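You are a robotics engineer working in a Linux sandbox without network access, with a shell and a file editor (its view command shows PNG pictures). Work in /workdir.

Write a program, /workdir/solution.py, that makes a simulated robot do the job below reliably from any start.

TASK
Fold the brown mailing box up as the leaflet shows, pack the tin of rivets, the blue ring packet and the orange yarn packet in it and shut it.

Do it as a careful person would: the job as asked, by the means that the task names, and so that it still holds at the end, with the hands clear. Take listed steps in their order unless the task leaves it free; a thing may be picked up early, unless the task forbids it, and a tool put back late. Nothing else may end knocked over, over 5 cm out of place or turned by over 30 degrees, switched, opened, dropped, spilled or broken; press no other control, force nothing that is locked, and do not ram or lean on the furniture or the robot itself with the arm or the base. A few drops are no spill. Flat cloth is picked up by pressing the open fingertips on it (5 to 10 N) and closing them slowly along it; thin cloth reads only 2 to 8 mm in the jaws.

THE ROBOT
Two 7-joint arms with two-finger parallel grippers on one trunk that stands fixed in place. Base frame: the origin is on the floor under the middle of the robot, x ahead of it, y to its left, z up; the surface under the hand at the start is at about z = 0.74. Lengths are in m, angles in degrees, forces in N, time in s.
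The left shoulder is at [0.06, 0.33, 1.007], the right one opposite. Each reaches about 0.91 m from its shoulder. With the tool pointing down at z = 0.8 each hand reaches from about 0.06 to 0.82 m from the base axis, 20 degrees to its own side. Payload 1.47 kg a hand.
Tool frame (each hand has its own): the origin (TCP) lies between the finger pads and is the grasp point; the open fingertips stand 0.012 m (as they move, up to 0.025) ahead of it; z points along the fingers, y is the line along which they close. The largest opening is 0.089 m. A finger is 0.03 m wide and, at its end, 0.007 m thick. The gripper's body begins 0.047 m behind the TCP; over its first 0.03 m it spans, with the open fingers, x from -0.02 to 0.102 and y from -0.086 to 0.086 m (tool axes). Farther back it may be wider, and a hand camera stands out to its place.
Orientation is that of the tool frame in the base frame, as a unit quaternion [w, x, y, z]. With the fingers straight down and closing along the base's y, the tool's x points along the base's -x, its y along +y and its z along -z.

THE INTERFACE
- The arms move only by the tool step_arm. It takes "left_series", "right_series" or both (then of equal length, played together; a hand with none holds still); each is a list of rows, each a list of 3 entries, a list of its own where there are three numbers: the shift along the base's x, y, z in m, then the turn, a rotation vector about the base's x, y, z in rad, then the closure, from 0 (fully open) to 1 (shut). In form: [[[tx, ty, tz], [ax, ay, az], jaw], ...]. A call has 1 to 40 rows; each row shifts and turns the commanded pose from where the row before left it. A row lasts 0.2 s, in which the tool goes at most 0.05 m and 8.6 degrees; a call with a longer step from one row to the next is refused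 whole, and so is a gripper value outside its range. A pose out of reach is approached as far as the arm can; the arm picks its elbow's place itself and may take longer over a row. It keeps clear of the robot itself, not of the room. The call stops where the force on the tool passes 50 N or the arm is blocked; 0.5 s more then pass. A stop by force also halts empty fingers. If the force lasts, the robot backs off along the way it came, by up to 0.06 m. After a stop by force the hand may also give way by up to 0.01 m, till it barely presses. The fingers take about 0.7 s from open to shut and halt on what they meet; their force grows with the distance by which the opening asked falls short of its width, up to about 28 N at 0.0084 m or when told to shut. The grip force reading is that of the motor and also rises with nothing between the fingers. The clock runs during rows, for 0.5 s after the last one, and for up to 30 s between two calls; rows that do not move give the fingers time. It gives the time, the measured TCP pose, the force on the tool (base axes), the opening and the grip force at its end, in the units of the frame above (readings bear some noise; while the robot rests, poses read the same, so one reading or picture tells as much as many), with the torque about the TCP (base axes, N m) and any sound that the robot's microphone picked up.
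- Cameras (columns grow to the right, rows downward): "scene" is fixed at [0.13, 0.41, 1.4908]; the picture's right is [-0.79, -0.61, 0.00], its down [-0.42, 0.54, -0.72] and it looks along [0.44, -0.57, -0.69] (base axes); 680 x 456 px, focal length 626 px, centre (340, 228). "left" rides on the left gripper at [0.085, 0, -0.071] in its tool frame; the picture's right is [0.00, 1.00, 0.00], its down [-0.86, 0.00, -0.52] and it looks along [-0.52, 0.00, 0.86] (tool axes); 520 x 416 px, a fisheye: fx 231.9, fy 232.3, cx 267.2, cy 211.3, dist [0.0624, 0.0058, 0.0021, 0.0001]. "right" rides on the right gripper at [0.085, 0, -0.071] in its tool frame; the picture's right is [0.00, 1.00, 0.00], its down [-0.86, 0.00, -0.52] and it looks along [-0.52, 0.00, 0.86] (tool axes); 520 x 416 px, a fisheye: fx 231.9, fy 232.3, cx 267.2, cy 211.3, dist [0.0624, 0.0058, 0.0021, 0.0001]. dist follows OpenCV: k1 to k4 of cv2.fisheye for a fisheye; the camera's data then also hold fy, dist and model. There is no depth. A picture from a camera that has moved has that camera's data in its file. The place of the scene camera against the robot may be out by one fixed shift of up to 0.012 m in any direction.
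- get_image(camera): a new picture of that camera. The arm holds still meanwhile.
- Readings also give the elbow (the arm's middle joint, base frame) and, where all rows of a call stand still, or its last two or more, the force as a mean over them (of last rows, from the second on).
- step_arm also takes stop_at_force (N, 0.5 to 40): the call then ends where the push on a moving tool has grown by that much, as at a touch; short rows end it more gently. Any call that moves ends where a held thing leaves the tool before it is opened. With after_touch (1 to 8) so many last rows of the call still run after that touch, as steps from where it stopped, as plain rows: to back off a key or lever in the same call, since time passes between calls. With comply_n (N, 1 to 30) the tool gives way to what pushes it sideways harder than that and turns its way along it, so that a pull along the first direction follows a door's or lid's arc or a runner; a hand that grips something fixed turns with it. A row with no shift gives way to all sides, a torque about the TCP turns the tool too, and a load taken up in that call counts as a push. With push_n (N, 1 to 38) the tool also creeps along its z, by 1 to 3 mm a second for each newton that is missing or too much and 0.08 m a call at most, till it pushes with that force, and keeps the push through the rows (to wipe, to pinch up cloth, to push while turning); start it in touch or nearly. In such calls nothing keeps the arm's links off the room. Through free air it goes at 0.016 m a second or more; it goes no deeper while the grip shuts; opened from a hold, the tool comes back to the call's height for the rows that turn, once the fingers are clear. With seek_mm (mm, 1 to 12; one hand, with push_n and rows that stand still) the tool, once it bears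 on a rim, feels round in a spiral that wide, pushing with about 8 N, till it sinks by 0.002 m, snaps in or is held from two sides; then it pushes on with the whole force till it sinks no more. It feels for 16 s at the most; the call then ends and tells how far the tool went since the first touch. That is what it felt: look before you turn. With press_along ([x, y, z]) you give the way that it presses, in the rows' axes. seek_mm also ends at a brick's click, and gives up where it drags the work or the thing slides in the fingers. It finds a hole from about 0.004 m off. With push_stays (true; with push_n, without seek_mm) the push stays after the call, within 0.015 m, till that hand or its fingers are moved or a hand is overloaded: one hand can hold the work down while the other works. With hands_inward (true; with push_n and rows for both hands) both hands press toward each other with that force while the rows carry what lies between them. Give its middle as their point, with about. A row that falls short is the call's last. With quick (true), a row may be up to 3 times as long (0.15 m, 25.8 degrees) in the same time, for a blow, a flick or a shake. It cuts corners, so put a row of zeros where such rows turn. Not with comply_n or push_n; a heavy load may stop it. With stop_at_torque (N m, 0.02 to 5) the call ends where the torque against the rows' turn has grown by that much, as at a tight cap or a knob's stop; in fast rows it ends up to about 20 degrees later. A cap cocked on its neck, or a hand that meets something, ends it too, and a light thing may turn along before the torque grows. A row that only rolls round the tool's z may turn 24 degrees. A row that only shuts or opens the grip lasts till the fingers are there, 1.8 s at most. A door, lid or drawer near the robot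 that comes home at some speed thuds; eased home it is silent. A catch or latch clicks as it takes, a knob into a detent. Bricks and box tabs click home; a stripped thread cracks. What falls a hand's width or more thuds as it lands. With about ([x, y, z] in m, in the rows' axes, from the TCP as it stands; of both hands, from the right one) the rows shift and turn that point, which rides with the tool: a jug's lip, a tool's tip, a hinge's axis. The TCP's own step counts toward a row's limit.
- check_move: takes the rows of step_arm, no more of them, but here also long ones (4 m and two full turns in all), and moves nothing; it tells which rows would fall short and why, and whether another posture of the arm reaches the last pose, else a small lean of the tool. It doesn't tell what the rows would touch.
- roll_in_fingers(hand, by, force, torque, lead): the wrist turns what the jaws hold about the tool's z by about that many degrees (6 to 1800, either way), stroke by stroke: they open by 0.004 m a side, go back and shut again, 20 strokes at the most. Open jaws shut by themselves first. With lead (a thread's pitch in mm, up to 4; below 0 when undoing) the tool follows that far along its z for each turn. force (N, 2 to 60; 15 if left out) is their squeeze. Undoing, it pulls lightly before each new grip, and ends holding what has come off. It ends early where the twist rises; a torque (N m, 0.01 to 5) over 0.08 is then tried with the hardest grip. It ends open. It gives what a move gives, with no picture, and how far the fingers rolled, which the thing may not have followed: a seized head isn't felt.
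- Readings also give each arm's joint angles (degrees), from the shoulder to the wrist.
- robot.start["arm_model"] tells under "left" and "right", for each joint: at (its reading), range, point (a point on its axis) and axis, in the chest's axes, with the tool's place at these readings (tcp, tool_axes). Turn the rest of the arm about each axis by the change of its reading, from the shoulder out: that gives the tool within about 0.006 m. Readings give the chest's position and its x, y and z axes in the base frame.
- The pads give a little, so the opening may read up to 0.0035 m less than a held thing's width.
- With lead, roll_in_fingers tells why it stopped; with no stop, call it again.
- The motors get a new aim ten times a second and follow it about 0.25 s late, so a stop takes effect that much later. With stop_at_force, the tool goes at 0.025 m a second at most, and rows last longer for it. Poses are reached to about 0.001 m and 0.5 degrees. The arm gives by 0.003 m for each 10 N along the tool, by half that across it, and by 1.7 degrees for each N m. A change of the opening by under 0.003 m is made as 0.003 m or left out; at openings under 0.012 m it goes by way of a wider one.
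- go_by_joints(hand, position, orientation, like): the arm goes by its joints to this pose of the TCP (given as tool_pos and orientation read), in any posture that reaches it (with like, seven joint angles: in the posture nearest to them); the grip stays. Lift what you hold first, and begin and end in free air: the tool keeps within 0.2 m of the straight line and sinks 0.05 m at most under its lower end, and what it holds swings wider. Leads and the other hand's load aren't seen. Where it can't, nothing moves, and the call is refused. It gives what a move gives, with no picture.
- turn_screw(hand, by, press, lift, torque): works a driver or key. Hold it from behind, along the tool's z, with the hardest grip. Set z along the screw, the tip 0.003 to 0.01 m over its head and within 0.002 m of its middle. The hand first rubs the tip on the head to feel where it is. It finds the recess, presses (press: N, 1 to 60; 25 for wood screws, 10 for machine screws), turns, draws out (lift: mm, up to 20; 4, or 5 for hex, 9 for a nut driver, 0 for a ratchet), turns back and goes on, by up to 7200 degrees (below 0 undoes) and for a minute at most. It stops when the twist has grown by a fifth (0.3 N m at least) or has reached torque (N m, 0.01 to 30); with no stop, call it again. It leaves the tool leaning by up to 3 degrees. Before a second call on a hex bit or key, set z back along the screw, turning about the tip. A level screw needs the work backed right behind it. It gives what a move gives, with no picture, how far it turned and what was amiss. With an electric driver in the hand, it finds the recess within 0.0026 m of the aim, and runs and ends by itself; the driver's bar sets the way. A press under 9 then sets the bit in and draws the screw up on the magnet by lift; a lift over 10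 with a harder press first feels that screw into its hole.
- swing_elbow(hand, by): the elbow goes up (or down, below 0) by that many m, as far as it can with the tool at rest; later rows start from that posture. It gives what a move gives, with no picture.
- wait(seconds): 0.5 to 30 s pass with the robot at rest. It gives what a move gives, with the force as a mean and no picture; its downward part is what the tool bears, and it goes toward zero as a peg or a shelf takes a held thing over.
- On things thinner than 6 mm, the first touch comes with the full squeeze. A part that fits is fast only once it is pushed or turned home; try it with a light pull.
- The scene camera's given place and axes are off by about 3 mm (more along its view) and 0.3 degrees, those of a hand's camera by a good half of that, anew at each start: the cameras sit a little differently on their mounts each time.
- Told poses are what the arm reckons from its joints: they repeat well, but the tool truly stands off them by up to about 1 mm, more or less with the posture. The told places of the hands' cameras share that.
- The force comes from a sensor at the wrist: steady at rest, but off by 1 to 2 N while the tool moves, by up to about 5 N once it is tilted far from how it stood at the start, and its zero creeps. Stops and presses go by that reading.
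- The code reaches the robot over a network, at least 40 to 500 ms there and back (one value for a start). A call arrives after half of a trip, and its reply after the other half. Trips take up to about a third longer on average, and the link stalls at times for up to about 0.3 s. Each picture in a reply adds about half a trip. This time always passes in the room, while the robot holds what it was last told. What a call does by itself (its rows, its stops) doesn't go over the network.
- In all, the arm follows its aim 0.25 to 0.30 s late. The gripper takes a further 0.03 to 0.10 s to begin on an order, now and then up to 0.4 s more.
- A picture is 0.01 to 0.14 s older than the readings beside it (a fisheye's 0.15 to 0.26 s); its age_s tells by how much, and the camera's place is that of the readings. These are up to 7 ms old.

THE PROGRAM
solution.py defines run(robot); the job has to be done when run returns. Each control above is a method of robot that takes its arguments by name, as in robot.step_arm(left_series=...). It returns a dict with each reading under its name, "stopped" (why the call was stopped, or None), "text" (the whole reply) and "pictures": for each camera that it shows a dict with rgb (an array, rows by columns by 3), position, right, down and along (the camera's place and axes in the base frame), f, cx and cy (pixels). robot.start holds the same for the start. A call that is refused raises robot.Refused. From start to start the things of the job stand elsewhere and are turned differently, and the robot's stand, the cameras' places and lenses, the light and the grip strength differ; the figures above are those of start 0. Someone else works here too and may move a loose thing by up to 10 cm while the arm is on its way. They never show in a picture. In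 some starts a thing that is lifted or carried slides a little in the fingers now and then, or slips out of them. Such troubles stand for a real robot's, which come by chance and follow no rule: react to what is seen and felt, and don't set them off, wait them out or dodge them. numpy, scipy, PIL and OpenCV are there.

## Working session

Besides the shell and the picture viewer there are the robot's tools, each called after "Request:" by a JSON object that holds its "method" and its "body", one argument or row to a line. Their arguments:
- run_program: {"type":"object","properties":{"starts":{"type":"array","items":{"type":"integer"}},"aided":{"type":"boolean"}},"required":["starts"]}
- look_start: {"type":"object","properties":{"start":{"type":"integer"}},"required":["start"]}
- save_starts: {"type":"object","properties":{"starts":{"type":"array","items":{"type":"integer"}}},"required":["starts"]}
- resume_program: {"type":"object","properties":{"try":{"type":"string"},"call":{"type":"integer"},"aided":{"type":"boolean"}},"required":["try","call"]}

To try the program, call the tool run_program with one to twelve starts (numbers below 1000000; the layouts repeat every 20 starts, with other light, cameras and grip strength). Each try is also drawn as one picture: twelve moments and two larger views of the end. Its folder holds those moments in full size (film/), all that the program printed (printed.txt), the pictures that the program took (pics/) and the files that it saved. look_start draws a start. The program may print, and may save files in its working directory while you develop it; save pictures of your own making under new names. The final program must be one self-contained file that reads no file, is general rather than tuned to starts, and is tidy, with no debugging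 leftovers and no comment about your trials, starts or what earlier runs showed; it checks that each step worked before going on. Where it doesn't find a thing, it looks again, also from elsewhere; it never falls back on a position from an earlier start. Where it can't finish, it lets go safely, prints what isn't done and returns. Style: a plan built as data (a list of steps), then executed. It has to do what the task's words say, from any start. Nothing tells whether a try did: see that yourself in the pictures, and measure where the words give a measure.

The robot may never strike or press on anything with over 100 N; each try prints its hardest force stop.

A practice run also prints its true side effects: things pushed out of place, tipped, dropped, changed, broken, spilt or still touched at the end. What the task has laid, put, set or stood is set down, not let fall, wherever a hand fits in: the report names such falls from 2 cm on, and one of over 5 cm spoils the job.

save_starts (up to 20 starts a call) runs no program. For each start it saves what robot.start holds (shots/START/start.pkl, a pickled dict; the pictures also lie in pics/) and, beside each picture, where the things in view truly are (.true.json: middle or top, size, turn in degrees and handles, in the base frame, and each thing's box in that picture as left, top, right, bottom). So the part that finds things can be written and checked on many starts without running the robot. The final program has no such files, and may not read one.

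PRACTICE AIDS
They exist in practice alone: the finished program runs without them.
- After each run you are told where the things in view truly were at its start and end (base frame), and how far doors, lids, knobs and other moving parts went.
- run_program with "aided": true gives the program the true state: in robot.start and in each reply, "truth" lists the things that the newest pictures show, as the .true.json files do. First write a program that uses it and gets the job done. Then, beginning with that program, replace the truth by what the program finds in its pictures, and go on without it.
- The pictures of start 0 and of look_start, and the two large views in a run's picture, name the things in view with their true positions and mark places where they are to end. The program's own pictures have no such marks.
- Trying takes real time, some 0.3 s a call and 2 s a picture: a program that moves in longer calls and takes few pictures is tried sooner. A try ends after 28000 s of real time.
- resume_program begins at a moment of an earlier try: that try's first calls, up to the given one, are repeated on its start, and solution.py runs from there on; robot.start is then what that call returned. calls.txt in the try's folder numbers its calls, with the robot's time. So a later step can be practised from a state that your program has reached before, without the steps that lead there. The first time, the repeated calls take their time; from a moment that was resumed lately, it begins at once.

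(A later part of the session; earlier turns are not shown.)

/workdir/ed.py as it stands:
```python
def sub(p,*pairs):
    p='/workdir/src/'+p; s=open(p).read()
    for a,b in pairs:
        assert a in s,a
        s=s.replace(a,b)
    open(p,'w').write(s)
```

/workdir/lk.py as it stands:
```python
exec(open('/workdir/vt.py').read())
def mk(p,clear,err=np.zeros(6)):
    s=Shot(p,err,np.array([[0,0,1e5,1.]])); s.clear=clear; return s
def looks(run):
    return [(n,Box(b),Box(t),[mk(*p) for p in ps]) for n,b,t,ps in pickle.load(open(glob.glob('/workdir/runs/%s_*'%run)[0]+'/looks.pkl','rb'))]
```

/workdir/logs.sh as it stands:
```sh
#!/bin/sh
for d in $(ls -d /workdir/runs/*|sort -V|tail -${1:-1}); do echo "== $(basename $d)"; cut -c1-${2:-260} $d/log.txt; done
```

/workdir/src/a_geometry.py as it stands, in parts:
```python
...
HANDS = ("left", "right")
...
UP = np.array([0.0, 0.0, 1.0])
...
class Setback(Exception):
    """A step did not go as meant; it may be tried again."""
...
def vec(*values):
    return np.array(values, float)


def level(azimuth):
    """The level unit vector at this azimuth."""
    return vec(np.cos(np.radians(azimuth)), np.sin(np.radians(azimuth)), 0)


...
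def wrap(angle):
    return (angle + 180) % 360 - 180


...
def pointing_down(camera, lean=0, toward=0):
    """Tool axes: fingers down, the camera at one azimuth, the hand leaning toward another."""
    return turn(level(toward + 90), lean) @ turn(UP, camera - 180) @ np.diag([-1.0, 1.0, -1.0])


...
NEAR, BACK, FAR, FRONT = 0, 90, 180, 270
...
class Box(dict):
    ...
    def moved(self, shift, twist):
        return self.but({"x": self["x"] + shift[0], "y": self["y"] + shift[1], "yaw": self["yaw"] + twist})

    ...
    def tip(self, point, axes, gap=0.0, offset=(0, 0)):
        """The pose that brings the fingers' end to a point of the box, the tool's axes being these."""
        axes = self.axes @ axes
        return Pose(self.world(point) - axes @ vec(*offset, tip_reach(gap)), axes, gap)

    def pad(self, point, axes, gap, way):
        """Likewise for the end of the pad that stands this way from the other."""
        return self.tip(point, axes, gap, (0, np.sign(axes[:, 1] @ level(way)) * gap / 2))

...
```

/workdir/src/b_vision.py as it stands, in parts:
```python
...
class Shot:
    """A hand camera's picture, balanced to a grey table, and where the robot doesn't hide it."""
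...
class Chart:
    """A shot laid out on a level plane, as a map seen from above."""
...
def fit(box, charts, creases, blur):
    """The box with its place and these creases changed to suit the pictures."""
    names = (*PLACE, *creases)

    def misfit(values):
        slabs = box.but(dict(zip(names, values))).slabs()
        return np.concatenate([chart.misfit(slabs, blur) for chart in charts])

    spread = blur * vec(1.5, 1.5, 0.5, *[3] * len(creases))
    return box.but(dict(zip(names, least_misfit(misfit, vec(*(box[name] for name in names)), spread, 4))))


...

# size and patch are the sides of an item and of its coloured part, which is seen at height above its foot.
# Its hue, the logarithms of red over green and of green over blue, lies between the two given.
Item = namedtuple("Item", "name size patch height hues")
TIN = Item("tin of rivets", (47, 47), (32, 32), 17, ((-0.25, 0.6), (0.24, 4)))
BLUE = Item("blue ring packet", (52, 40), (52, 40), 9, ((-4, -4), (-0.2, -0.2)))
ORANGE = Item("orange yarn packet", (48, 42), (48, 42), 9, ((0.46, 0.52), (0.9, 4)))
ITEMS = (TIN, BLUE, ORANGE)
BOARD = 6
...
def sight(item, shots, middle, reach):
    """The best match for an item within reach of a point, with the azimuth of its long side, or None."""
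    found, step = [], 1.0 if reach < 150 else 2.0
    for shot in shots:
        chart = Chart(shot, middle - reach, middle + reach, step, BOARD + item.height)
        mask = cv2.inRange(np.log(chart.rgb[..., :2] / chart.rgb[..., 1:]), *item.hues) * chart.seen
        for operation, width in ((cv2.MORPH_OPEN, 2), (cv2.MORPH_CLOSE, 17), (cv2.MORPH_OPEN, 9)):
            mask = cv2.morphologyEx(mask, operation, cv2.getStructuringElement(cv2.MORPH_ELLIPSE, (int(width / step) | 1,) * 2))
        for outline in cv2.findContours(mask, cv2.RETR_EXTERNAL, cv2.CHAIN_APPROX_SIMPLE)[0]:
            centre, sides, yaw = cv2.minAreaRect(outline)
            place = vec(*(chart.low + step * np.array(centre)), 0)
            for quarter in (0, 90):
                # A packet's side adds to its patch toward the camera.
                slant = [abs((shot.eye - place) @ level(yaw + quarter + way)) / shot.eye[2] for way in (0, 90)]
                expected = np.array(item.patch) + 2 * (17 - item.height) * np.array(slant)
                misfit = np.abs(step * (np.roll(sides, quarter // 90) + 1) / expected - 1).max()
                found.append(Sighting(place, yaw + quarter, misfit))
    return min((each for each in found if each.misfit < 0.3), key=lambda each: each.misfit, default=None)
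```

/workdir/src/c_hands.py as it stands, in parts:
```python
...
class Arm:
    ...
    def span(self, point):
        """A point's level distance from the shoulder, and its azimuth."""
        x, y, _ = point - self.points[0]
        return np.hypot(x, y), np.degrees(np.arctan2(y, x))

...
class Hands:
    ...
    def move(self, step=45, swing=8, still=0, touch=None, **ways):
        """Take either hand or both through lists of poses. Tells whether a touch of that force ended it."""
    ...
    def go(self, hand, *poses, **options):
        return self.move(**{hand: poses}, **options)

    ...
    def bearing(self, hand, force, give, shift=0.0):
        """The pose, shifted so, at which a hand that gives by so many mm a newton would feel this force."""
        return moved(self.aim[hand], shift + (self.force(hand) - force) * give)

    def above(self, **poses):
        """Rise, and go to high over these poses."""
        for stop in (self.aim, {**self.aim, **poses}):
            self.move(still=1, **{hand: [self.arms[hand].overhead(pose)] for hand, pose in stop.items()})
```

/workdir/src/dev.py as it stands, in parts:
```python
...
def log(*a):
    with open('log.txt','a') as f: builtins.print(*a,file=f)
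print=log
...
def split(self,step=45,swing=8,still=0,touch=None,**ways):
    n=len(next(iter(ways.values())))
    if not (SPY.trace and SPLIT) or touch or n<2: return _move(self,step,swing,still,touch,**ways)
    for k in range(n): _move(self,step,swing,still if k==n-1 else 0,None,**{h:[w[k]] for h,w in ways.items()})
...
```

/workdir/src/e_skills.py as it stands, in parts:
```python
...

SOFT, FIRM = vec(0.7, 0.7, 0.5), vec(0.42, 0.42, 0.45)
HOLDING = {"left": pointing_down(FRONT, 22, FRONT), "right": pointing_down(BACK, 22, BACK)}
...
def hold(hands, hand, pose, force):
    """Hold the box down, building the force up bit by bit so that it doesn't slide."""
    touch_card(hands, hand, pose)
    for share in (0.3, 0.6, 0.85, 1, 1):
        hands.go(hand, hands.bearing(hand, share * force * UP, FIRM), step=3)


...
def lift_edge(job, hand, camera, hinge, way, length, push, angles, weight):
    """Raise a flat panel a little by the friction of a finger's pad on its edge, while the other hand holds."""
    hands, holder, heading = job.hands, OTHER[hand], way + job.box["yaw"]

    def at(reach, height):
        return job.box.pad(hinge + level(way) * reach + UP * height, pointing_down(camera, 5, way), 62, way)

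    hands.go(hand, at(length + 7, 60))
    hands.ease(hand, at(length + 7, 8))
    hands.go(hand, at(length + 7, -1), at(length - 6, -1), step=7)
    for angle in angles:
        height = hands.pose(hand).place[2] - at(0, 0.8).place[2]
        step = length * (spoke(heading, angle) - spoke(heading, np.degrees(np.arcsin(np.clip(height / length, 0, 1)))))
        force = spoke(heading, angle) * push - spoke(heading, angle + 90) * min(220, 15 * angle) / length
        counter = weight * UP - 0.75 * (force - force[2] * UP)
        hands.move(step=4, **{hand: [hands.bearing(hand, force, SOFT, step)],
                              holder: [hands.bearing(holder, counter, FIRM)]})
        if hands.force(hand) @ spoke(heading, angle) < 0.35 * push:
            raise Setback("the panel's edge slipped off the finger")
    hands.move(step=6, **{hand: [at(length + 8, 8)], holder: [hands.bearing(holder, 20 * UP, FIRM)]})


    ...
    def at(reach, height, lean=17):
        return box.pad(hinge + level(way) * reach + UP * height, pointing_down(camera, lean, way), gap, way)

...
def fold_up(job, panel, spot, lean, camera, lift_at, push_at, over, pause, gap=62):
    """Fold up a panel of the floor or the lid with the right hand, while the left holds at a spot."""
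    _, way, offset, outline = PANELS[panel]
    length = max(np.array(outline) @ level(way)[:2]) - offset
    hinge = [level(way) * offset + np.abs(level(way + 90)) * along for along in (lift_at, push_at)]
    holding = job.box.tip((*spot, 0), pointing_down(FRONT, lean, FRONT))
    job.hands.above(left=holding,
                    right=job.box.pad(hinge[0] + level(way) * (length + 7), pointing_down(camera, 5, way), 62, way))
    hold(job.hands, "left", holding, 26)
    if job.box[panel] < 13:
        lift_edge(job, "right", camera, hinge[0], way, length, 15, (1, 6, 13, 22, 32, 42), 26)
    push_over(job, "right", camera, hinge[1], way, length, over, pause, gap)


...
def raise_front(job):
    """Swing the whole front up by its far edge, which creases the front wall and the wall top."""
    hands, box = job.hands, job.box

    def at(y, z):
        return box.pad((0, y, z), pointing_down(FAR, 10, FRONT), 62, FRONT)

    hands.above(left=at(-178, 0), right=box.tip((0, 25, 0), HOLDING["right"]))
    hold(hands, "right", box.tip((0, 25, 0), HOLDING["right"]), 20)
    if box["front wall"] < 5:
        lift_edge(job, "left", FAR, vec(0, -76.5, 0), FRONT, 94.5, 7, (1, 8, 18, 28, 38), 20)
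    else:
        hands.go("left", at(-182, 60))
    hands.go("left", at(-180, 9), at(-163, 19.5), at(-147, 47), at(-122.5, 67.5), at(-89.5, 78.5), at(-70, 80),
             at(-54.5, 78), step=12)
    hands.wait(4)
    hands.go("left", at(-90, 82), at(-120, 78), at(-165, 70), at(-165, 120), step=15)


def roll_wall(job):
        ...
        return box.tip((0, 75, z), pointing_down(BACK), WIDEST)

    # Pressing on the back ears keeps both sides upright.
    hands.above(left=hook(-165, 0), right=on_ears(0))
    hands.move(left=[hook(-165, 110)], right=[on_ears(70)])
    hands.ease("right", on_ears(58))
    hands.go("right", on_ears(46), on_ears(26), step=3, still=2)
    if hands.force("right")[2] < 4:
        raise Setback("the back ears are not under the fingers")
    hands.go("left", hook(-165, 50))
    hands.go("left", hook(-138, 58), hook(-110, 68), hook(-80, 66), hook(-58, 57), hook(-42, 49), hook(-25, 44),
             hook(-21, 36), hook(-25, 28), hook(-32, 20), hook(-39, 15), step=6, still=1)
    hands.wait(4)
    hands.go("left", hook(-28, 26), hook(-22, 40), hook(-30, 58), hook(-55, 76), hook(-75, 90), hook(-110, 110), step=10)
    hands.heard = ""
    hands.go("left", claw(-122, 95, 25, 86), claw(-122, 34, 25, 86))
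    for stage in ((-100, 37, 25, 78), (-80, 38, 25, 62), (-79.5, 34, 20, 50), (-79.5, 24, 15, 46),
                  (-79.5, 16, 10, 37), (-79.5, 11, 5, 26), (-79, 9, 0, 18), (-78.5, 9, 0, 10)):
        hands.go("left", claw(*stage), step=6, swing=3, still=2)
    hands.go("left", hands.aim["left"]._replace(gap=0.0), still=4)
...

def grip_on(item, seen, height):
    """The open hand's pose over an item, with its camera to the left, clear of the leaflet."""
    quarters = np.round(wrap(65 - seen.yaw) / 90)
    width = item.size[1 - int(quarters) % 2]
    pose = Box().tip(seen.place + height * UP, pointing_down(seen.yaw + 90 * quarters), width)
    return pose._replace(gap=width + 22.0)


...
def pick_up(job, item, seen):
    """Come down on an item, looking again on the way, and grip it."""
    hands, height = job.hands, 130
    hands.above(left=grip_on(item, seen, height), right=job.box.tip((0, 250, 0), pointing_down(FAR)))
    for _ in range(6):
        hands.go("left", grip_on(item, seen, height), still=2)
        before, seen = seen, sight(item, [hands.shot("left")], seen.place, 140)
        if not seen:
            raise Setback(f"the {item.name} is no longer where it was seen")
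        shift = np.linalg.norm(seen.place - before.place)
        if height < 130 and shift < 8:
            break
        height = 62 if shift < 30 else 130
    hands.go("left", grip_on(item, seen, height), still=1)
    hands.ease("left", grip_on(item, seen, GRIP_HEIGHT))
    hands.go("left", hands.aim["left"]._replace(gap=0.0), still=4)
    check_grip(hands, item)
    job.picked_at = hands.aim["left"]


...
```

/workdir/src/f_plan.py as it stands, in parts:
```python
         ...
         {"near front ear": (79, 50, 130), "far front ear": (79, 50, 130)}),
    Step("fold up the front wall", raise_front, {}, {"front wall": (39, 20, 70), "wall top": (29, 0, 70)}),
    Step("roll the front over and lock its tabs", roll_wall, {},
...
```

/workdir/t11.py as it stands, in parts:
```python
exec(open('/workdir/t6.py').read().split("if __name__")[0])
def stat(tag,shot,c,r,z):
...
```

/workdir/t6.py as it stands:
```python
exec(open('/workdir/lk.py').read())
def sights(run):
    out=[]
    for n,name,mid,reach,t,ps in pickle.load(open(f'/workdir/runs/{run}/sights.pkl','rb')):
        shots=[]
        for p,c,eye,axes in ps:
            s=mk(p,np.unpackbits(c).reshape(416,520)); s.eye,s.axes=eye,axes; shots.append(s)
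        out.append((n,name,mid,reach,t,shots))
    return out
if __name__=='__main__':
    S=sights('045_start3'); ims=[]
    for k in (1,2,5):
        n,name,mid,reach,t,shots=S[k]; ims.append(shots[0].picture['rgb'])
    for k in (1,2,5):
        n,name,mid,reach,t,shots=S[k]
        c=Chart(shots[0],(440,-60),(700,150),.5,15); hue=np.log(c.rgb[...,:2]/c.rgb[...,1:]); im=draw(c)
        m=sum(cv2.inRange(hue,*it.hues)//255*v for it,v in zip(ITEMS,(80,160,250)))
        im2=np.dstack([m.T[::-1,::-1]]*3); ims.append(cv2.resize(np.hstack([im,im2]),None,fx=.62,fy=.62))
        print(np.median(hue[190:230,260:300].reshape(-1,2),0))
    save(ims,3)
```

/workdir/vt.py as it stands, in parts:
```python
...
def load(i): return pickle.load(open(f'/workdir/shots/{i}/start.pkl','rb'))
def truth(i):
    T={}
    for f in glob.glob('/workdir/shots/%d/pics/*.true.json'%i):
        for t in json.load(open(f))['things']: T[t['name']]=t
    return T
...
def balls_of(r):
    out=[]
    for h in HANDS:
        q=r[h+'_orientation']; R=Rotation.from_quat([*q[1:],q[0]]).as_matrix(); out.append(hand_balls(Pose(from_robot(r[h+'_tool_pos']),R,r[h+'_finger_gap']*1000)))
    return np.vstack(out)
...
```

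Request:
{"method": "resume_program", "body": {
  "try": "046_start3",
  "call": 137,
  "aided": true
}}

```text
start 3: the program ran to its end; ended at 290 s after 17 calls; force stops 0; side effects: spares box is still touched; picture: runs/050_start3/film.png
truly, at the start (base frame, m): brown mailing box middle [0.424, -0.256, 0.741], turned -177.0 degrees; tin of rivets middle [0.501, 0.041, 0.754], turned -88.0 degrees; brown mailing box inside top [0.424, -0.258, 0.743], turned -177.0 degrees; blue ring packet middle [0.581, 0.045, 0.754], turned -88.0 degrees; orange yarn packet middle [0.659, 0.048, 0.754], turned -88.0 degrees; small picking board middle [0.581, 0.045, 0.743], turned -88.0 degrees; brown mailing box inner wall middle [0.416, -0.106, 0.741], turned to 0.0 degrees (shut 90.0, open 0.0); brown mailing box wall top middle [0.417, -0.131, 0.741], turned to -0.0 degrees (shut 90.0, open 0.0); red club t-shirt middle [0.511, 0.328, 0.77], its own corners (two of the hem, then the upper outer ends) [[0.477, 0.312, 0.747], [0.504, 0.31, 0.741], [0.569, 0.242, 0.741], [0.483, 0.428, 0.741]], the middle of its top edge [0.554, 0.354, 0.741], 21% lying open; brown mailing box left front ear middle [0.517, -0.15, 0.741], turned to -0.0 degrees (shut 90.0, open 0.0); brown mailing box front wall middle [0.418, -0.157, 0.741], turned to -0.0 degrees (shut 90.0, open 0.0); brown mailing box right side middle [0.325, -0.262, 0.741], turned to -0.0 degrees (shut 90.0, open 0.0); brown mailing box back wall middle [0.429, -0.356, 0.741], turned to -0.0 degrees (shut 90.0, open 0.0); brown mailing box right front ear middle [0.319, -0.16, 0.741], turned to -0.0 degrees (shut 90.0, open 0.0); brown mailing box right back ear middle [0.33, -0.36,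 0.741], turned to 0.0 degrees (shut 90.0, open 0.0); brown mailing box left side middle [0.523, -0.251, 0.741], turned to -0.0 degrees (shut 90.0, open 0.0)
truly, at the end (base frame, m): brown mailing box middle [0.409, -0.223, 0.741], turned -177.0 degrees; tin of rivets middle [0.501, 0.041, 0.754], turned -88.0 degrees; brown mailing box inside top [0.409, -0.224, 0.743], turned -177.0 degrees; blue ring packet middle [0.581, 0.045, 0.754], turned -88.0 degrees; orange yarn packet middle [0.659, 0.048, 0.754], turned -88.0 degrees; brown mailing box wall top middle [0.403, -0.098, 0.742], turned to -0.8 degrees (shut 90.0, open 0.0); brown mailing box left back ear middle [0.472, -0.293, 0.771], turned to 89.5 degrees (shut 90.0, open 0.0); brown mailing box back wall middle [0.413, -0.322, 0.741], turned to 0.2 degrees (shut 90.0, open 0.0); brown mailing box front wall middle [0.404, -0.123, 0.742], turned to 0.7 degrees (shut 90.0, open 0.0); brown mailing box right back ear middle [0.353, -0.299, 0.771], turned to 89.6 degrees (shut 90.0, open 0.0); brown mailing box inner wall middle [0.402, -0.072, 0.742], turned to -0.8 degrees (shut 90.0, open 0.0); brown mailing box left front ear middle [0.463, -0.142, 0.772], turned to 79.7 degrees (shut 90.0, open 0.0); brown mailing box right front ear middle [0.348, -0.146, 0.772], turned to 77.6 degrees (shut 90.0, open 0.0); brown mailing box left side middle [0.493, -0.219, 0.763], turned to 69.8 degrees (shut 90.0, open 0.0); brown mailing box right side middle [0.325, -0.226, 0.763], turned to 71.2 degrees (shut 90.0, open 0.0); brown mailing box lid middle [0.418, -0.416, 0.742], turned to -0.2 degrees (shut 90.0, open 0.0)
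truly, parts that move: brown mailing box inner wall turns from 90 (shut) to 0 (open) degrees: 0 at the start, -0.8 to 8.6 on the way, -0.8 at the end; brown mailing box wall top turns from 90 (shut) to 0 (open) degrees: -0 at the start, -0.8 to 9.5 on the way, -0.8 at the end; brown mailing box left front ear turns from 90 (shut) to 0 (open) degrees: -0 at the start, -0 to 138.8 on the way, 79.7 at the end; brown mailing box front wall turns from 90 (shut) to 0 (open) degrees: -0 at the start, -0 to 9.8 on the way, 0.7 at the end; brown mailing box right side turns from 90 (shut) to 0 (open) degrees: -0 at the start, -0 to 126.3 on the way, 71.2 at the end; brown mailing box back wall turns from 90 (shut) to 0 (open) degrees: -0 at the start, -0 to 0.2 on the way, 0.2 at the end; brown mailing box right front ear turns from 90 (shut) to 0 (open) degrees: -0 at the start, -0 to 134.9 on the way, 77.6 at the end; brown mailing box right back ear turns from 90 (shut) to 0 (open) degrees: 0 at the start, 0 to 152.4 on the way, 89.6 at the end
```

```bash
cd /workdir; ./logs.sh 2 200 | sed 's/err\[[^]]*\] [-0-9.]* //' | awk '/l\[/||/^[^ ]/'
```

```text
== 049_start0
   @169 l[  -1. -148.   64.] g62 F[ 0.1 -0.2  1. ] r[-1. 24.  8.] g0 F[ 1.   0.2 19. ] ns=70 fs=68 nfe=78 ffe=78
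   @170 l[   0. -147.   11.] g62 F[ 0.2 -0.6  0.3] r[-1. 24.  8.] g0 F[ 0.7  0.2 18.5] ns=70 fs=68 nfe=78 ffe=78
   @171 l[   0. -147.    5.] g62 F[ 1.5 -0.6  4.1] r[-1. 24.  8.] g0 F[ 0.4  0.1 18.3] ns=70 fs=68 nfe=78 ffe=78
   @172 l[  -2. -139.    4.] g64 F[ 1.1 -6.7  6.3] r[-1. 24.  8.] g0 F[ 0.5  0.3 18.3] ns=70 fs=68 nfe=78 ffe=78
   @173 l[  -1. -139.    6.] g63 F[-1.8 -5.8  0. ] r[-1. 24.  8.] g0 F[ 1.6  2.2 19.1] ns=70 fs=68 nfe=78 ffe=78
   @174 l[  -1. -138.   16.] g64 F[ 0.  -6.4  0.4] r[-1. 24.  8.] g0 F[ 0.7  3.5 20.2] ns=70 fs=68 nfe=78 ffe=78 fw=4 wt=4 iw=3
   @175 l[  -1. -133.   34.] g63 F[ 1.5 -6.   0.8] r[-1. 24.  8.] g0 F[ 1.5  5.3 20.9] ns=70 fs=68 nfe=78 ffe=78 fw=10 wt=9 iw=8
   @176 l[  -1. -125.   49.] g63 F[-0.6 -5.4  1.2] r[-1. 24.  8.] g0 F[-1.9  4.7 17.8] ns=70 fs=68 nfe=78 ffe=78 fw=16 wt=13 iw=12
   @177 l[  -1. -115.   62.] g64 F[ 0.3 -5.6  2.6] r[-1. 24.  8.] g0 F[ 1.5  5.3 20.7] ns=70 fs=68 nfe=78 ffe=78 fw=24 wt=16 iw=14
   @178 l[   1. -148.   11.] g62 F[0.1 0.2 0. ] r[-1. 24.  8.] g0 F[-0.6  2.6 19.7] ns=70 fs=68 nfe=78 ffe=78 fw=8 wt=3
   @179 l[   0. -150.   16.] g62 F[-0.2  0.2 -0.5] r[-1. 24.  8.] g0 F[-0.7  3.  19.6] ns=70 fs=68 nfe=78 ffe=78 fw=8 wt=3
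   @180 l[   1. -137.   25.] g63 F[ 2.  -5.2  0.7] r[-1. 24.  8.] g0 F[-1.3  2.4 19.1] ns=70 fs=68 nfe=78 ffe=78 fw=10 wt=4
   @181 l[  -1. -122.   54.] g64 F[ 1.  -6.2  2.4] r[-1. 24.  8.] g0 F[-1.5  2.5 18.9] ns=70 fs=68 nfe=78 ffe=78 fw=21 wt=14 iw=11
   @182 l[ -0. -94.  74.] g63 F[-0.3 -2.5  0.9] r[-1. 25.  8.] g0 F[-1.1  2.5 19.4] ns=70 fs=68 nfe=78 ffe=78 fw=45 wt=15 iw=11
   @183 l[  1. -59.  84.] g62 F[ 0.6 -1.3 -0.2] r[-1. 25.  8.] g0 F[-1.3  2.4 19. ] ns=69 fs=68 nfe=83 ffe=83 fw=74 wt=10 iw=6
   @184 l[  1. -40.  86.] g62 F[-0.1 -1.   0.9] r[-1. 25.  8.] g0 F[-1.3  2.4 19. ] ns=69 fs=68 nfe=90 ffe=90 fw=88 wt=10 iw=6
   @185 l[  0. -27.  85.] g62 F[ 1.6 -6.6  2.1] r[-1. 25.  8.] g0 F[-1.3  3.8 19. ] ns=69 fs=68 nfe=108 ffe=107 fw=96 wt=12 iw=7
   @186 l[  0. -27.  85.] g62 F[ 1.4 -6.4  1.8] r[-1. 25.  8.] g0 F[-1.4  3.9 18.8] ns=69 fs=68 nfe=108 ffe=107 fw=96 wt=12 iw=7
   @187 l[  1. -60.  87.] g62 F[-0.1 -0.2 -0.3] r[-2. 24.  8.] g0 F[-1.1  2.9 19.2] ns=69 fs=68 nfe=84 ffe=84 fw=76 wt=6 iw=3
   @188 l[  1. -90.  84.] g62 F[-0.1  0.3 -0.2] r[-1. 24.  8.] g0 F[-1.1  2.6 19.2] ns=69 fs=68 nfe=78 ffe=78 fw=59 wt=5 iw=2
   @189 l[   1. -134.   76.] g62 F[0.1 0.3 0.1] r[-1. 24.  8.] g0 F[-1.   2.8 19.5] ns=69 fs=68 nfe=78 ffe=78 fw=54 wt=4
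   @190 l[   1. -134.  126.] g62 F[-0.   0.2 -0.2] r[-1. 24.  8.] g0 F[-1.2  2.5 18.9] ns=69 fs=68 nfe=78 ffe=78 fw=54 wt=4
7 p the front wall @159 t408 [553 -113 178] ag[0.99] cl13 F10/22 j4 88/110 j5 10/49 j6 37/36 j7 32/89 | ns=69 fs=68 nfe=78 ffe=78 nbe=90/83 fbe=89 fw=53 wt=4
   @197 l[  -0. -165.  112.] g0 F[-0.2  0.4  0.4] r[-1. 76. 70.] g89 F[ 0.1  0.2 -0.2] ns=69 fs=68 nfe=78 ffe=78 fw=53 wt=4
   @198 l[   0. -165.  111.] g0 F[-0.   0.3  0. ] r[ 0. 76. 58.] g89 F[ 0.2  0.1 -0.4] ns=69 fs=68 nfe=78 ffe=78 fw=53 wt=4
   @199 l[   0. -165.  111.] g0 F[-0.   0.3  0. ] r[-1. 76. 49.] g90 F[-0.2  0.7  3.7] ns=74 fs=72 nfe=78 ffe=78 fw=53 wt=4
   @200 l[   0. -165.  111.] g0 F[-0.   0.3  0. ] r[-1. 75. 31.] g91 F[2.  0.2 9. ] ns=92 fs=90 nfe=89 ffe=87 fw=51 wt=4
   @201 l[   0. -165.   51.] g0 F[0.1 0.3 0.3] r[-2. 75. 31.] g91 F[1.5 0.1 8.5] ns=92 fs=90 nfe=89 ffe=87 fw=51 wt=4
   @202 l[   1. -138.   59.] g0 F[ 0.  -0.2  0.1] r[-2. 75. 31.] g91 F[ 1.4 -0.3  8.2] ns=92 fs=90 nfe=89 ffe=88 fw=55 wt=4
   @203 l[   0. -111.   69.] g0 F[-0.4 -0.5 -0.2] r[-2. 75. 31.] g91 F[1.7 0.3 8.2] ns=92 fs=91 nfe=89 ffe=89 fw=72 wt=5
   @204 l[ -0. -82.  67.] g0 F[ 0.5 -4.1  1.2] r[-2. 76. 31.] g91 F[1.  1.  7.6] ns=92 fs=91 nfe=90 ffe=90 fw=91 wt=13 iw=7
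   @205 l[ -2. -60.  62.] g0 F[-0.4 -4.4  4.9] r[-2. 75. 30.] g92 F[-0.1  0.5  6.9] ns=92 fs=91 nfe=90 ffe=90 fw=91 wt=32 iw=11
   @206 l[ -1. -44.  53.] g0 F[-1.  -3.6  4.2] r[-2. 75. 30.] g91 F[-0.   0.3  6.4] ns=92 fs=92 nfe=90 ffe=90 fw=91 wt=64 iw=11
   @207 l[ -3. -25.  53.] g0 F[ 0.3 -3.2  9.5] r[-0. 75. 27.] g89 F[-0.7 -0.2  1.1] ns=92 fs=88 nfe=90 ffe=90 fw=90 wt=67 iw=10
   @208 l[ -4. -20.  52.] g0 F[ 0.9 -4.5 17.6] r[ 0. 76. 26.] g89 F[0.1 0.2 0. ] ns=92 fs=88 nfe=90 ffe=90 fw=90 wt=69 iw=9
   @209 l[ -4. -20.  52.] g0 F[ 5.  -3.  27.1] r[ 0. 76. 26.] g88 F[-0.2 -0.  -0.2] ns=92 fs=88 nfe=90 ffe=90 fw=90 wt=71 iw=8
   @210 l[ -4. -20.  52.] g0 F[ 6.4  1.2 35.7] r[ 1. 76. 26.] g88 F[-0.1 -0.3 -0.3] ns=92 fs=88 nfe=90 ffe=90 fw=90 wt=73 iw=5
   @211 l[ -5. -23.  52.] g0 F[ 7.5  3.9 41. ] r[ 1. 76. 26.] g88 F[-0.1 -0.3  0.3] ns=92 fs=88 nfe=90 ffe=90 fw=89 wt=77 iw=5
   @212 l[ -6. -29.  50.] g0 F[ 8.3 -2.8 41.1] r[ 1. 76. 26.] g88 F[ 0.  -0.2  0.1] ns=88 fs=88 nfe=89 ffe=89 fw=82 wt=91
   @213 l[ -6. -23.  51.] g0 F[ 3.1 -2.4 27.2] r[ 1. 76. 25.] g88 F[ 0.   0.  -0.4] ns=88 fs=88 nfe=93 ffe=93 fw=86 wt=85
   @214 l[ -4. -21.  52.] g0 F[-3.  -0.9 10.5] r[ 0. 76. 26.] g89 F[ 0.  -0.2  0.1] ns=87 fs=87 nfe=95 ffe=95 fw=88 wt=79
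   @215 l[  1. -29.  59.] g0 F[0.6 0.  1.6] r[-0. 76. 25.] g88 F[-0.1  0.1  0.1] ns=82 fs=82 nfe=88 ffe=88 fw=81 wt=66 iw=4
   @216 l[  1. -55.  77.] g0 F[ 0.   0.  -0.1] r[-0. 76. 26.] g89 F[-0.1 -0.   0.4] ns=71 fs=70 nfe=78 ffe=78 fw=58 wt=51 iw=2
   @217 l[  1. -74.  91.] g0 F[ 0.2  0.1 -0.2] r[-0. 76. 26.] g89 F[-0.3 -0.   0.3] ns=70 fs=69 nfe=78 ffe=78 fw=54 wt=49
   @218 l[   1. -110.  112.] g0 F[-0.2  0.2 -0.2] r[-0. 76. 26.] g89 F[-0.3 -0.2  0.2] ns=70 fs=69 nfe=78 ffe=78 fw=54 wt=49
   @219 l[  1. -83. 114.] g86 F[0.5 0.2 0.4] r[-0. 76. 26.] g89 F[-0.2 -0.2  0.2] ns=68 fs=68 nfe=78 ffe=78 fw=54 wt=49
   @220 l[  1. -83.  54.] g86 F[ 0.5 -0.2  2.1] r[ 0. 76. 26.] g89 F[-0.3 -0.5  0.3] ns=68 fs=68 nfe=78 ffe=78 fw=36 wt=76 iw=5
   @221 l[  2. -64.  54.] g78 F[0.2 0.2 0.1] r[-0. 76. 26.] g89 F[-0.2 -0.4  0.4] ns=67 fs=68 nfe=78 ffe=78 fw=42 wt=49
   @222 l[  2. -51.  52.] g62 F[0.3 0.2 0.2] r[-0. 76. 26.] g89 F[-0.1 -0.4  0.4] ns=67 fs=68 nfe=78 ffe=78 fw=42 wt=49
   @223 l[  1. -56.  44.] g50 F[0.2 0.2 0.1] r[-0. 76. 26.] g89 F[-0.1 -0.4  0.4] ns=67 fs=68 nfe=78 ffe=78 fw=42 wt=49
   @224 l[  1. -57.  32.] g46 F[0.2 0.2 0. ] r[-0. 76. 26.] g89 F[-0.2 -0.4  0.5] ns=67 fs=68 nfe=78 ffe=78 fw=42 wt=49
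   @225 l[  0. -61.  21.] g37 F[ 0.1  0.3 -0.1] r[-0. 76. 26.] g89 F[-0.1 -0.3  0.4] ns=67 fs=68 nfe=78 ffe=78 fw=42 wt=49
   @226 l[  1. -66.  14.] g26 F[0.9 0.6 1.6] r[-0. 76. 26.] g89 F[-0.2 -0.9  0.4] ns=66 fs=66 nfe=78 ffe=78 fw=26 wt=48
   @227 l[  1. -68.  13.] g18 F[-0.3  2.1  3. ] r[ 0. 76. 26.] g89 F[ 0.1 -0.5  0.3] ns=66 fs=65 nfe=78 ffe=78 fw=19 wt=67 iw=3
   @228 l[  0. -70.  14.] g14 F[0.4 3.2 5.8] r[ 0. 76. 26.] g89 F[ 0.  -0.4  0.2] ns=66 fs=64 nfe=78 ffe=78 fw=21 wt=70
   @229 l[  0. -70.  17.] g12 F[2.3 1.3 9.4] r[ 0. 76. 26.] g89 F[0.  0.  0.3] ns=66 fs=64 nfe=78 ffe=78 fw=24 wt=71
   @230 l[  0. -70.  17.] g12 F[2.1 1.3 9.4] r[ -0.  76. 100.] g89 F[-0.1 -0.1  0. ] ns=65 fs=64 nfe=78 ffe=78 fw=24 wt=71
   @231 l[  0. -69.  21.] g9 F[0.3 1.2 5.3] r[ -0.  76. 100.] g89 F[-0.2 -0.1 -0.1] ns=65 fs=64 nfe=78 ffe=78 fw=30 wt=69
   @232 l[  0. -69.  22.] g44 F[-0.   0.4 -0.3] r[-0. 76. 99.] g89 F[-0.2 -0.1 -0.1] ns=65 fs=64 nfe=78 ffe=78 fw=36 wt=49
   @233 l[  2. -71.  88.] g44 F[-0.   0.2 -0.5] r[-0. 76. 99.] g89 F[-0.2 -0.1 -0.1] ns=65 fs=64 nfe=78 ffe=78 fw=36 wt=49
   @234 l[  1. -71.  72.] g3 F[-0.3 -0.2  1. ] r[-0. 76. 99.] g89 F[-0.2 -0.   0. ] ns=65 fs=64 nfe=78 ffe=78 fw=30 wt=55 iw=2
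   @235 l[  1. -71.  58.] g3 F[ 0.1 -0.8  2.4] r[-0. 76. 99.] g89 F[-0.3 -0.  -0.1] ns=65 fs=64 nfe=78 ffe=78 fw=12 wt=71 iw=4
   @236 l[  1. -64.  48.] g3 F[ 8.3  0.3 22.5] r[  0.  76. 100.] g89 F[-0.2 -0.1  0. ] ns=65 fs=64 nfe=78 ffe=78 fw=-0 wt=88 iw=8
Could not roll the front over and lock its tabs: the tabs did not click into their slots
8 nd lock its tabs @194 t487 [553 -113 178] ag[] cl35 F42/10 j4 88/109 j5 25/10 j6 33/37 j7 115/106 | ns=65/72 fs=64/71 nfe=78 ffe=78 nbe=100/83 fbe=92/87 fw=-0/53 wt=88/8 iw=8/0
GAVE UP
== 050_start3
   @147 l[   1. -147.   63.] g62 F[0.  0.1 0.5] r[-1. 25.  8.] g0 F[ 4.   0.1 26.2] ns=71 fs=70 nfe=78 ffe=80
   @148 l[   1. -147.   12.] g62 F[ 0.3 -0.6  0. ] r[-1. 25.  8.] g0 F[ 4.   0.1 26.2] ns=71 fs=70 nfe=78 ffe=80
   @149 l[   0. -147.    4.] g63 F[ 0.9 -0.4  3. ] r[-1. 25.  8.] g0 F[ 3.8  0.2 26.2] ns=71 fs=70 nfe=78 ffe=80
   @150 l[  -1. -140.    4.] g65 F[ 1.8 -9.3  7.1] r[-1. 25.  8.] g0 F[ 3.6  0.4 25.7] ns=71 fs=70 nfe=78 ffe=80
   @151 l[  -1. -140.    6.] g64 F[-1.8 -4.9  0.3] r[-1. 25.  8.] g0 F[-1.9  4.4 13. ] ns=71 fs=70 nfe=78 ffe=80
   @152 l[  -1. -139.   16.] g64 F[ 0.  -7.1  0.7] r[-1. 25.  8.] g0 F[ 4.1  4.2 26.5] ns=71 fs=70 nfe=78 ffe=80 fw=4 wt=4 iw=4
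   @153 l[  -1. -134.   34.] g64 F[-0.2 -5.7  0.9] r[-1. 25.  8.] g0 F[-2.7  5.2 13.2] ns=71 fs=70 nfe=78 ffe=80 fw=10 wt=10 iw=9
   @154 l[   1. -122.   50.] g62 F[-0.5  0.2 -0.3] r[-1. 25.  8.] g0 F[ 3.2  5.4 25.6] ns=71 fs=70 nfe=78 ffe=80
Could not fold up the front wall: the panel's edge slipped off the finger
7 p the front wall @137 t290 [410 -224 182] ag[] cl88 F12/27 j4 100/135 j5 7/37 j6 31/22 j7 55/101 | ns=71 fs=70 nfe=78 ffe=80 nbe=90/84 fbe=90
GAVE UP
```

```bash
cd /workdir
python - <<'E'
from ed import sub
sub('b_vision.py',('''# size and patch are the sides of an item and of its coloured part, which is seen at height above its foot.
# Its hue, the logarithms of red over green and of green over blue, lies between the two given.
Item = namedtuple("Item", "name size patch height hues")
TIN = Item("tin of rivets", (47, 47), (32, 32), 17, ((-0.25, 0.6), (0.24, 4)))
BLUE = Item("blue ring packet", (52, 40), (52, 40), 9, ((-4, -4), (-0.2, -0.2)))
ORANGE = Item("orange yarn packet", (48, 42), (48, 42), 9, ((0.46, 0.52), (0.9, 4)))
''','''
# The colours are told by differences of linear light, which glare leaves as they are.

def yellow(r, g, b):
    return (np.abs(r - g) < 0.7 * (g - b)) & (g - b > 0.4 * g + 0.02)


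def blue(r, g, b):
    return (b - r > 0.3 * b + 0.02) & (b > 1.25 * g)


def orange(r, g, b):
    return (r - g > 1.7 * (g - b)) & (r - g < 8 * (g - b)) & ((r - g > 0.8) | (b < 0.085 * r))


# size and patch are the sides of an item and of its coloured part, which is seen at height above its foot.
Item = namedtuple("Item", "name size patch height colour")
TIN = Item("tin of rivets", (47, 47), (32, 32), 17, yellow)
BLUE = Item("blue ring packet", (52, 40), (52, 40), 9, blue)
ORANGE = Item("orange yarn packet", (48, 42), (48, 42), 9, orange)
'''),
("mask = cv2.inRange(np.log(chart.rgb[..., :2] / chart.rgb[..., 1:]), *item.hues) * chart.seen","mask = (item.colour(*cv2.split(chart.rgb ** 2.2)) & chart.seen).astype(np.uint8)"),
("((cv2.MORPH_OPEN, 2), (cv2.MORPH_CLOSE, 17), (cv2.MORPH_OPEN, 9))","((cv2.MORPH_CLOSE, 17), (cv2.MORPH_OPEN, 9))"))
sub('e_skills.py',("vec(0.42, 0.42, 0.45)","vec(0.35, 0.35, 0.3)"),("(0.3, 0.6, 0.85, 1, 1)","(0.45, 0.8, 1, 1, 1)"),
('''    hands.move(step=6, **{hand: [at(length + 8, 8)], holder: [hands.bearing(holder, 20 * UP, FIRM)]})
''',''),
('''        lift_edge(job, "right", camera, hinge[0], way, length, 15, (1, 6, 13, 22, 32, 42), 26)
''','''        lift_edge(job, "right", camera, hinge[0], way, length, 15, (1, 6, 13, 22, 32, 42), 26)
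        hands.move(step=6, left=[hands.bearing("left", 20 * UP, FIRM)], right=[moved(beside, 8 * UP)])
'''),
('''    holding = job.box.tip((*spot, 0), pointing_down(FRONT, lean, FRONT))
    job.hands.above(left=holding,
                    right=job.box.pad(hinge[0] + level(way) * (length + 7), pointing_down(camera, 5, way), 62, way))
    hold(job.hands, "left", holding, 26)
''','''    hands, holding = job.hands, job.box.tip((*spot, 0), pointing_down(FRONT, lean, FRONT))
    beside = job.box.pad(hinge[0] + level(way) * (length + 8), pointing_down(camera, 5, way), 62, way)
    hands.above(left=holding, right=beside)
    hold(hands, "left", holding, 26)
'''),
('''    def at(y, z):
        return box.pad((0, y, z), pointing_down(FAR, 10, FRONT), 62, FRONT)
''','''    def at(y, z, lean=10):
        return box.pad((0, y, z), pointing_down(FAR, lean, FRONT), 62, FRONT)
'''),
('''    if box["front wall"] < 5:
        lift_edge(job, "left", FAR, vec(0, -76.5, 0), FRONT, 94.5, 7, (1, 8, 18, 28, 38), 20)
    else:
        hands.go("left", at(-182, 60))
    hands.go("left", at(-180, 9), at(-163, 19.5), at(-147, 47), at(-122.5, 67.5), at(-89.5, 78.5), at(-70, 80),
             at(-54.5, 78), step=12)
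''','''    if box["front wall"] + box["wall top"] / 2 < 8:
        # The front curls under the push, so the pad is laid back to scoop its edge up.
        lift_edge(job, "left", FAR, vec(0, -76.5, 0), FRONT, 94.5, 7, (1, 6, 11), 20)
        hands.go("left", moved(at(-164, 18, 35), hands.aim["left"].place - at(-164, 18, 5).place), swing=3)
    else:
        hands.go("left", at(-182, 60, 25), at(-182, 7, 25), at(-165, 9, 30), step=20)
    hands.go("left", at(-154, 21, 35), at(-143, 45, 28), at(-122.5, 67.5, 18), at(-89.5, 78.5), at(-70, 80),
             at(-54.5, 78), step=7)
'''),
('''        raise Setback("the back ears are not under the fingers")
''','''        raise Setback("the back ears are not under the fingers")
    for _ in range(3):
        hands.go("right", hands.bearing("right", 19 * UP, FIRM * UP), step=3)
'''),
("    quarters = np.round(wrap(65 - seen.yaw) / 90)\n","    quarters = np.round(wrap(min(65, arm.span(seen.place)[1] + 105) - seen.yaw) / 90)\n"),
("def grip_on(item, seen, height):","def grip_on(arm, item, seen, height):"),
("grip_on(item, seen, height)","grip_on(arm, item, seen, height)"),("grip_on(item, seen, GRIP","grip_on(arm, item, seen, GRIP"),
("hands, height = job.hands, 130","hands, arm, height = job.hands, job.hands.arms[\"left\"], 130"))
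sub('f_plan.py',('{"front wall": (39, 20, 70), "wall top": (29, 0, 70)}','{"front wall": (50, 25, 75), "wall top": (10, -20, 70)}'))
E
cat > t12.py <<'E'
exec(open('/workdir/t6.py').read().split("if __name__")[0])
def rep(tag,it,shots,t,mid,reach):
    r=sight(it,shots,mid,reach)
    e=np.array(t['centre'][:2])*1000-r.place[:2] if r else None
    ye=abs(wrap(2*(t['yaw']-r.yaw))/2) if r and it is not TIN else 0
    if r is None or np.abs(e).max()>lim or ye>6: print(tag,it.name[:4],reach,e,ye,r and round(r.misfit,2))
    else: good.append((*e,r.misfit))
good=[]; lim=7
for i in range(20):
    r=load(i); T=truth(i); sh=[Shot(r['pictures'][h],np.zeros(6),balls_of(r)) for h in HANDS]
    for it in ITEMS:
        t=T[it.name]; c=np.array(t['centre'])*1000-[0,0,740]
        vis=any(Chart(s,c[:2]-30,c[:2]+30,3,15).seen.all() for s in sh)
        if vis or sight(it,sh,vec(550,50,0),420): rep(i,it,sh,t,vec(550,50,0),420)
print(len(good),np.abs(good).max(0)); good=[]; lim=5
for run in sys.argv[1:]:
    for n,name,mid,reach,t,shots in sights(run):
        if t: rep('%s@%d'%(run,n),[i for i in ITEMS if i.name==name][0],shots,t,mid,reach)
print(len(good),np.abs(good).max(0))
E
python t12.py 046_start9 045_start3 | head -40
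```

```text
60 [6.08 5.84 0.23]
046_start9@323 blue 420 [-4. -4.] 12.0 0.08
32 [4.   4.81 0.2 ]
```

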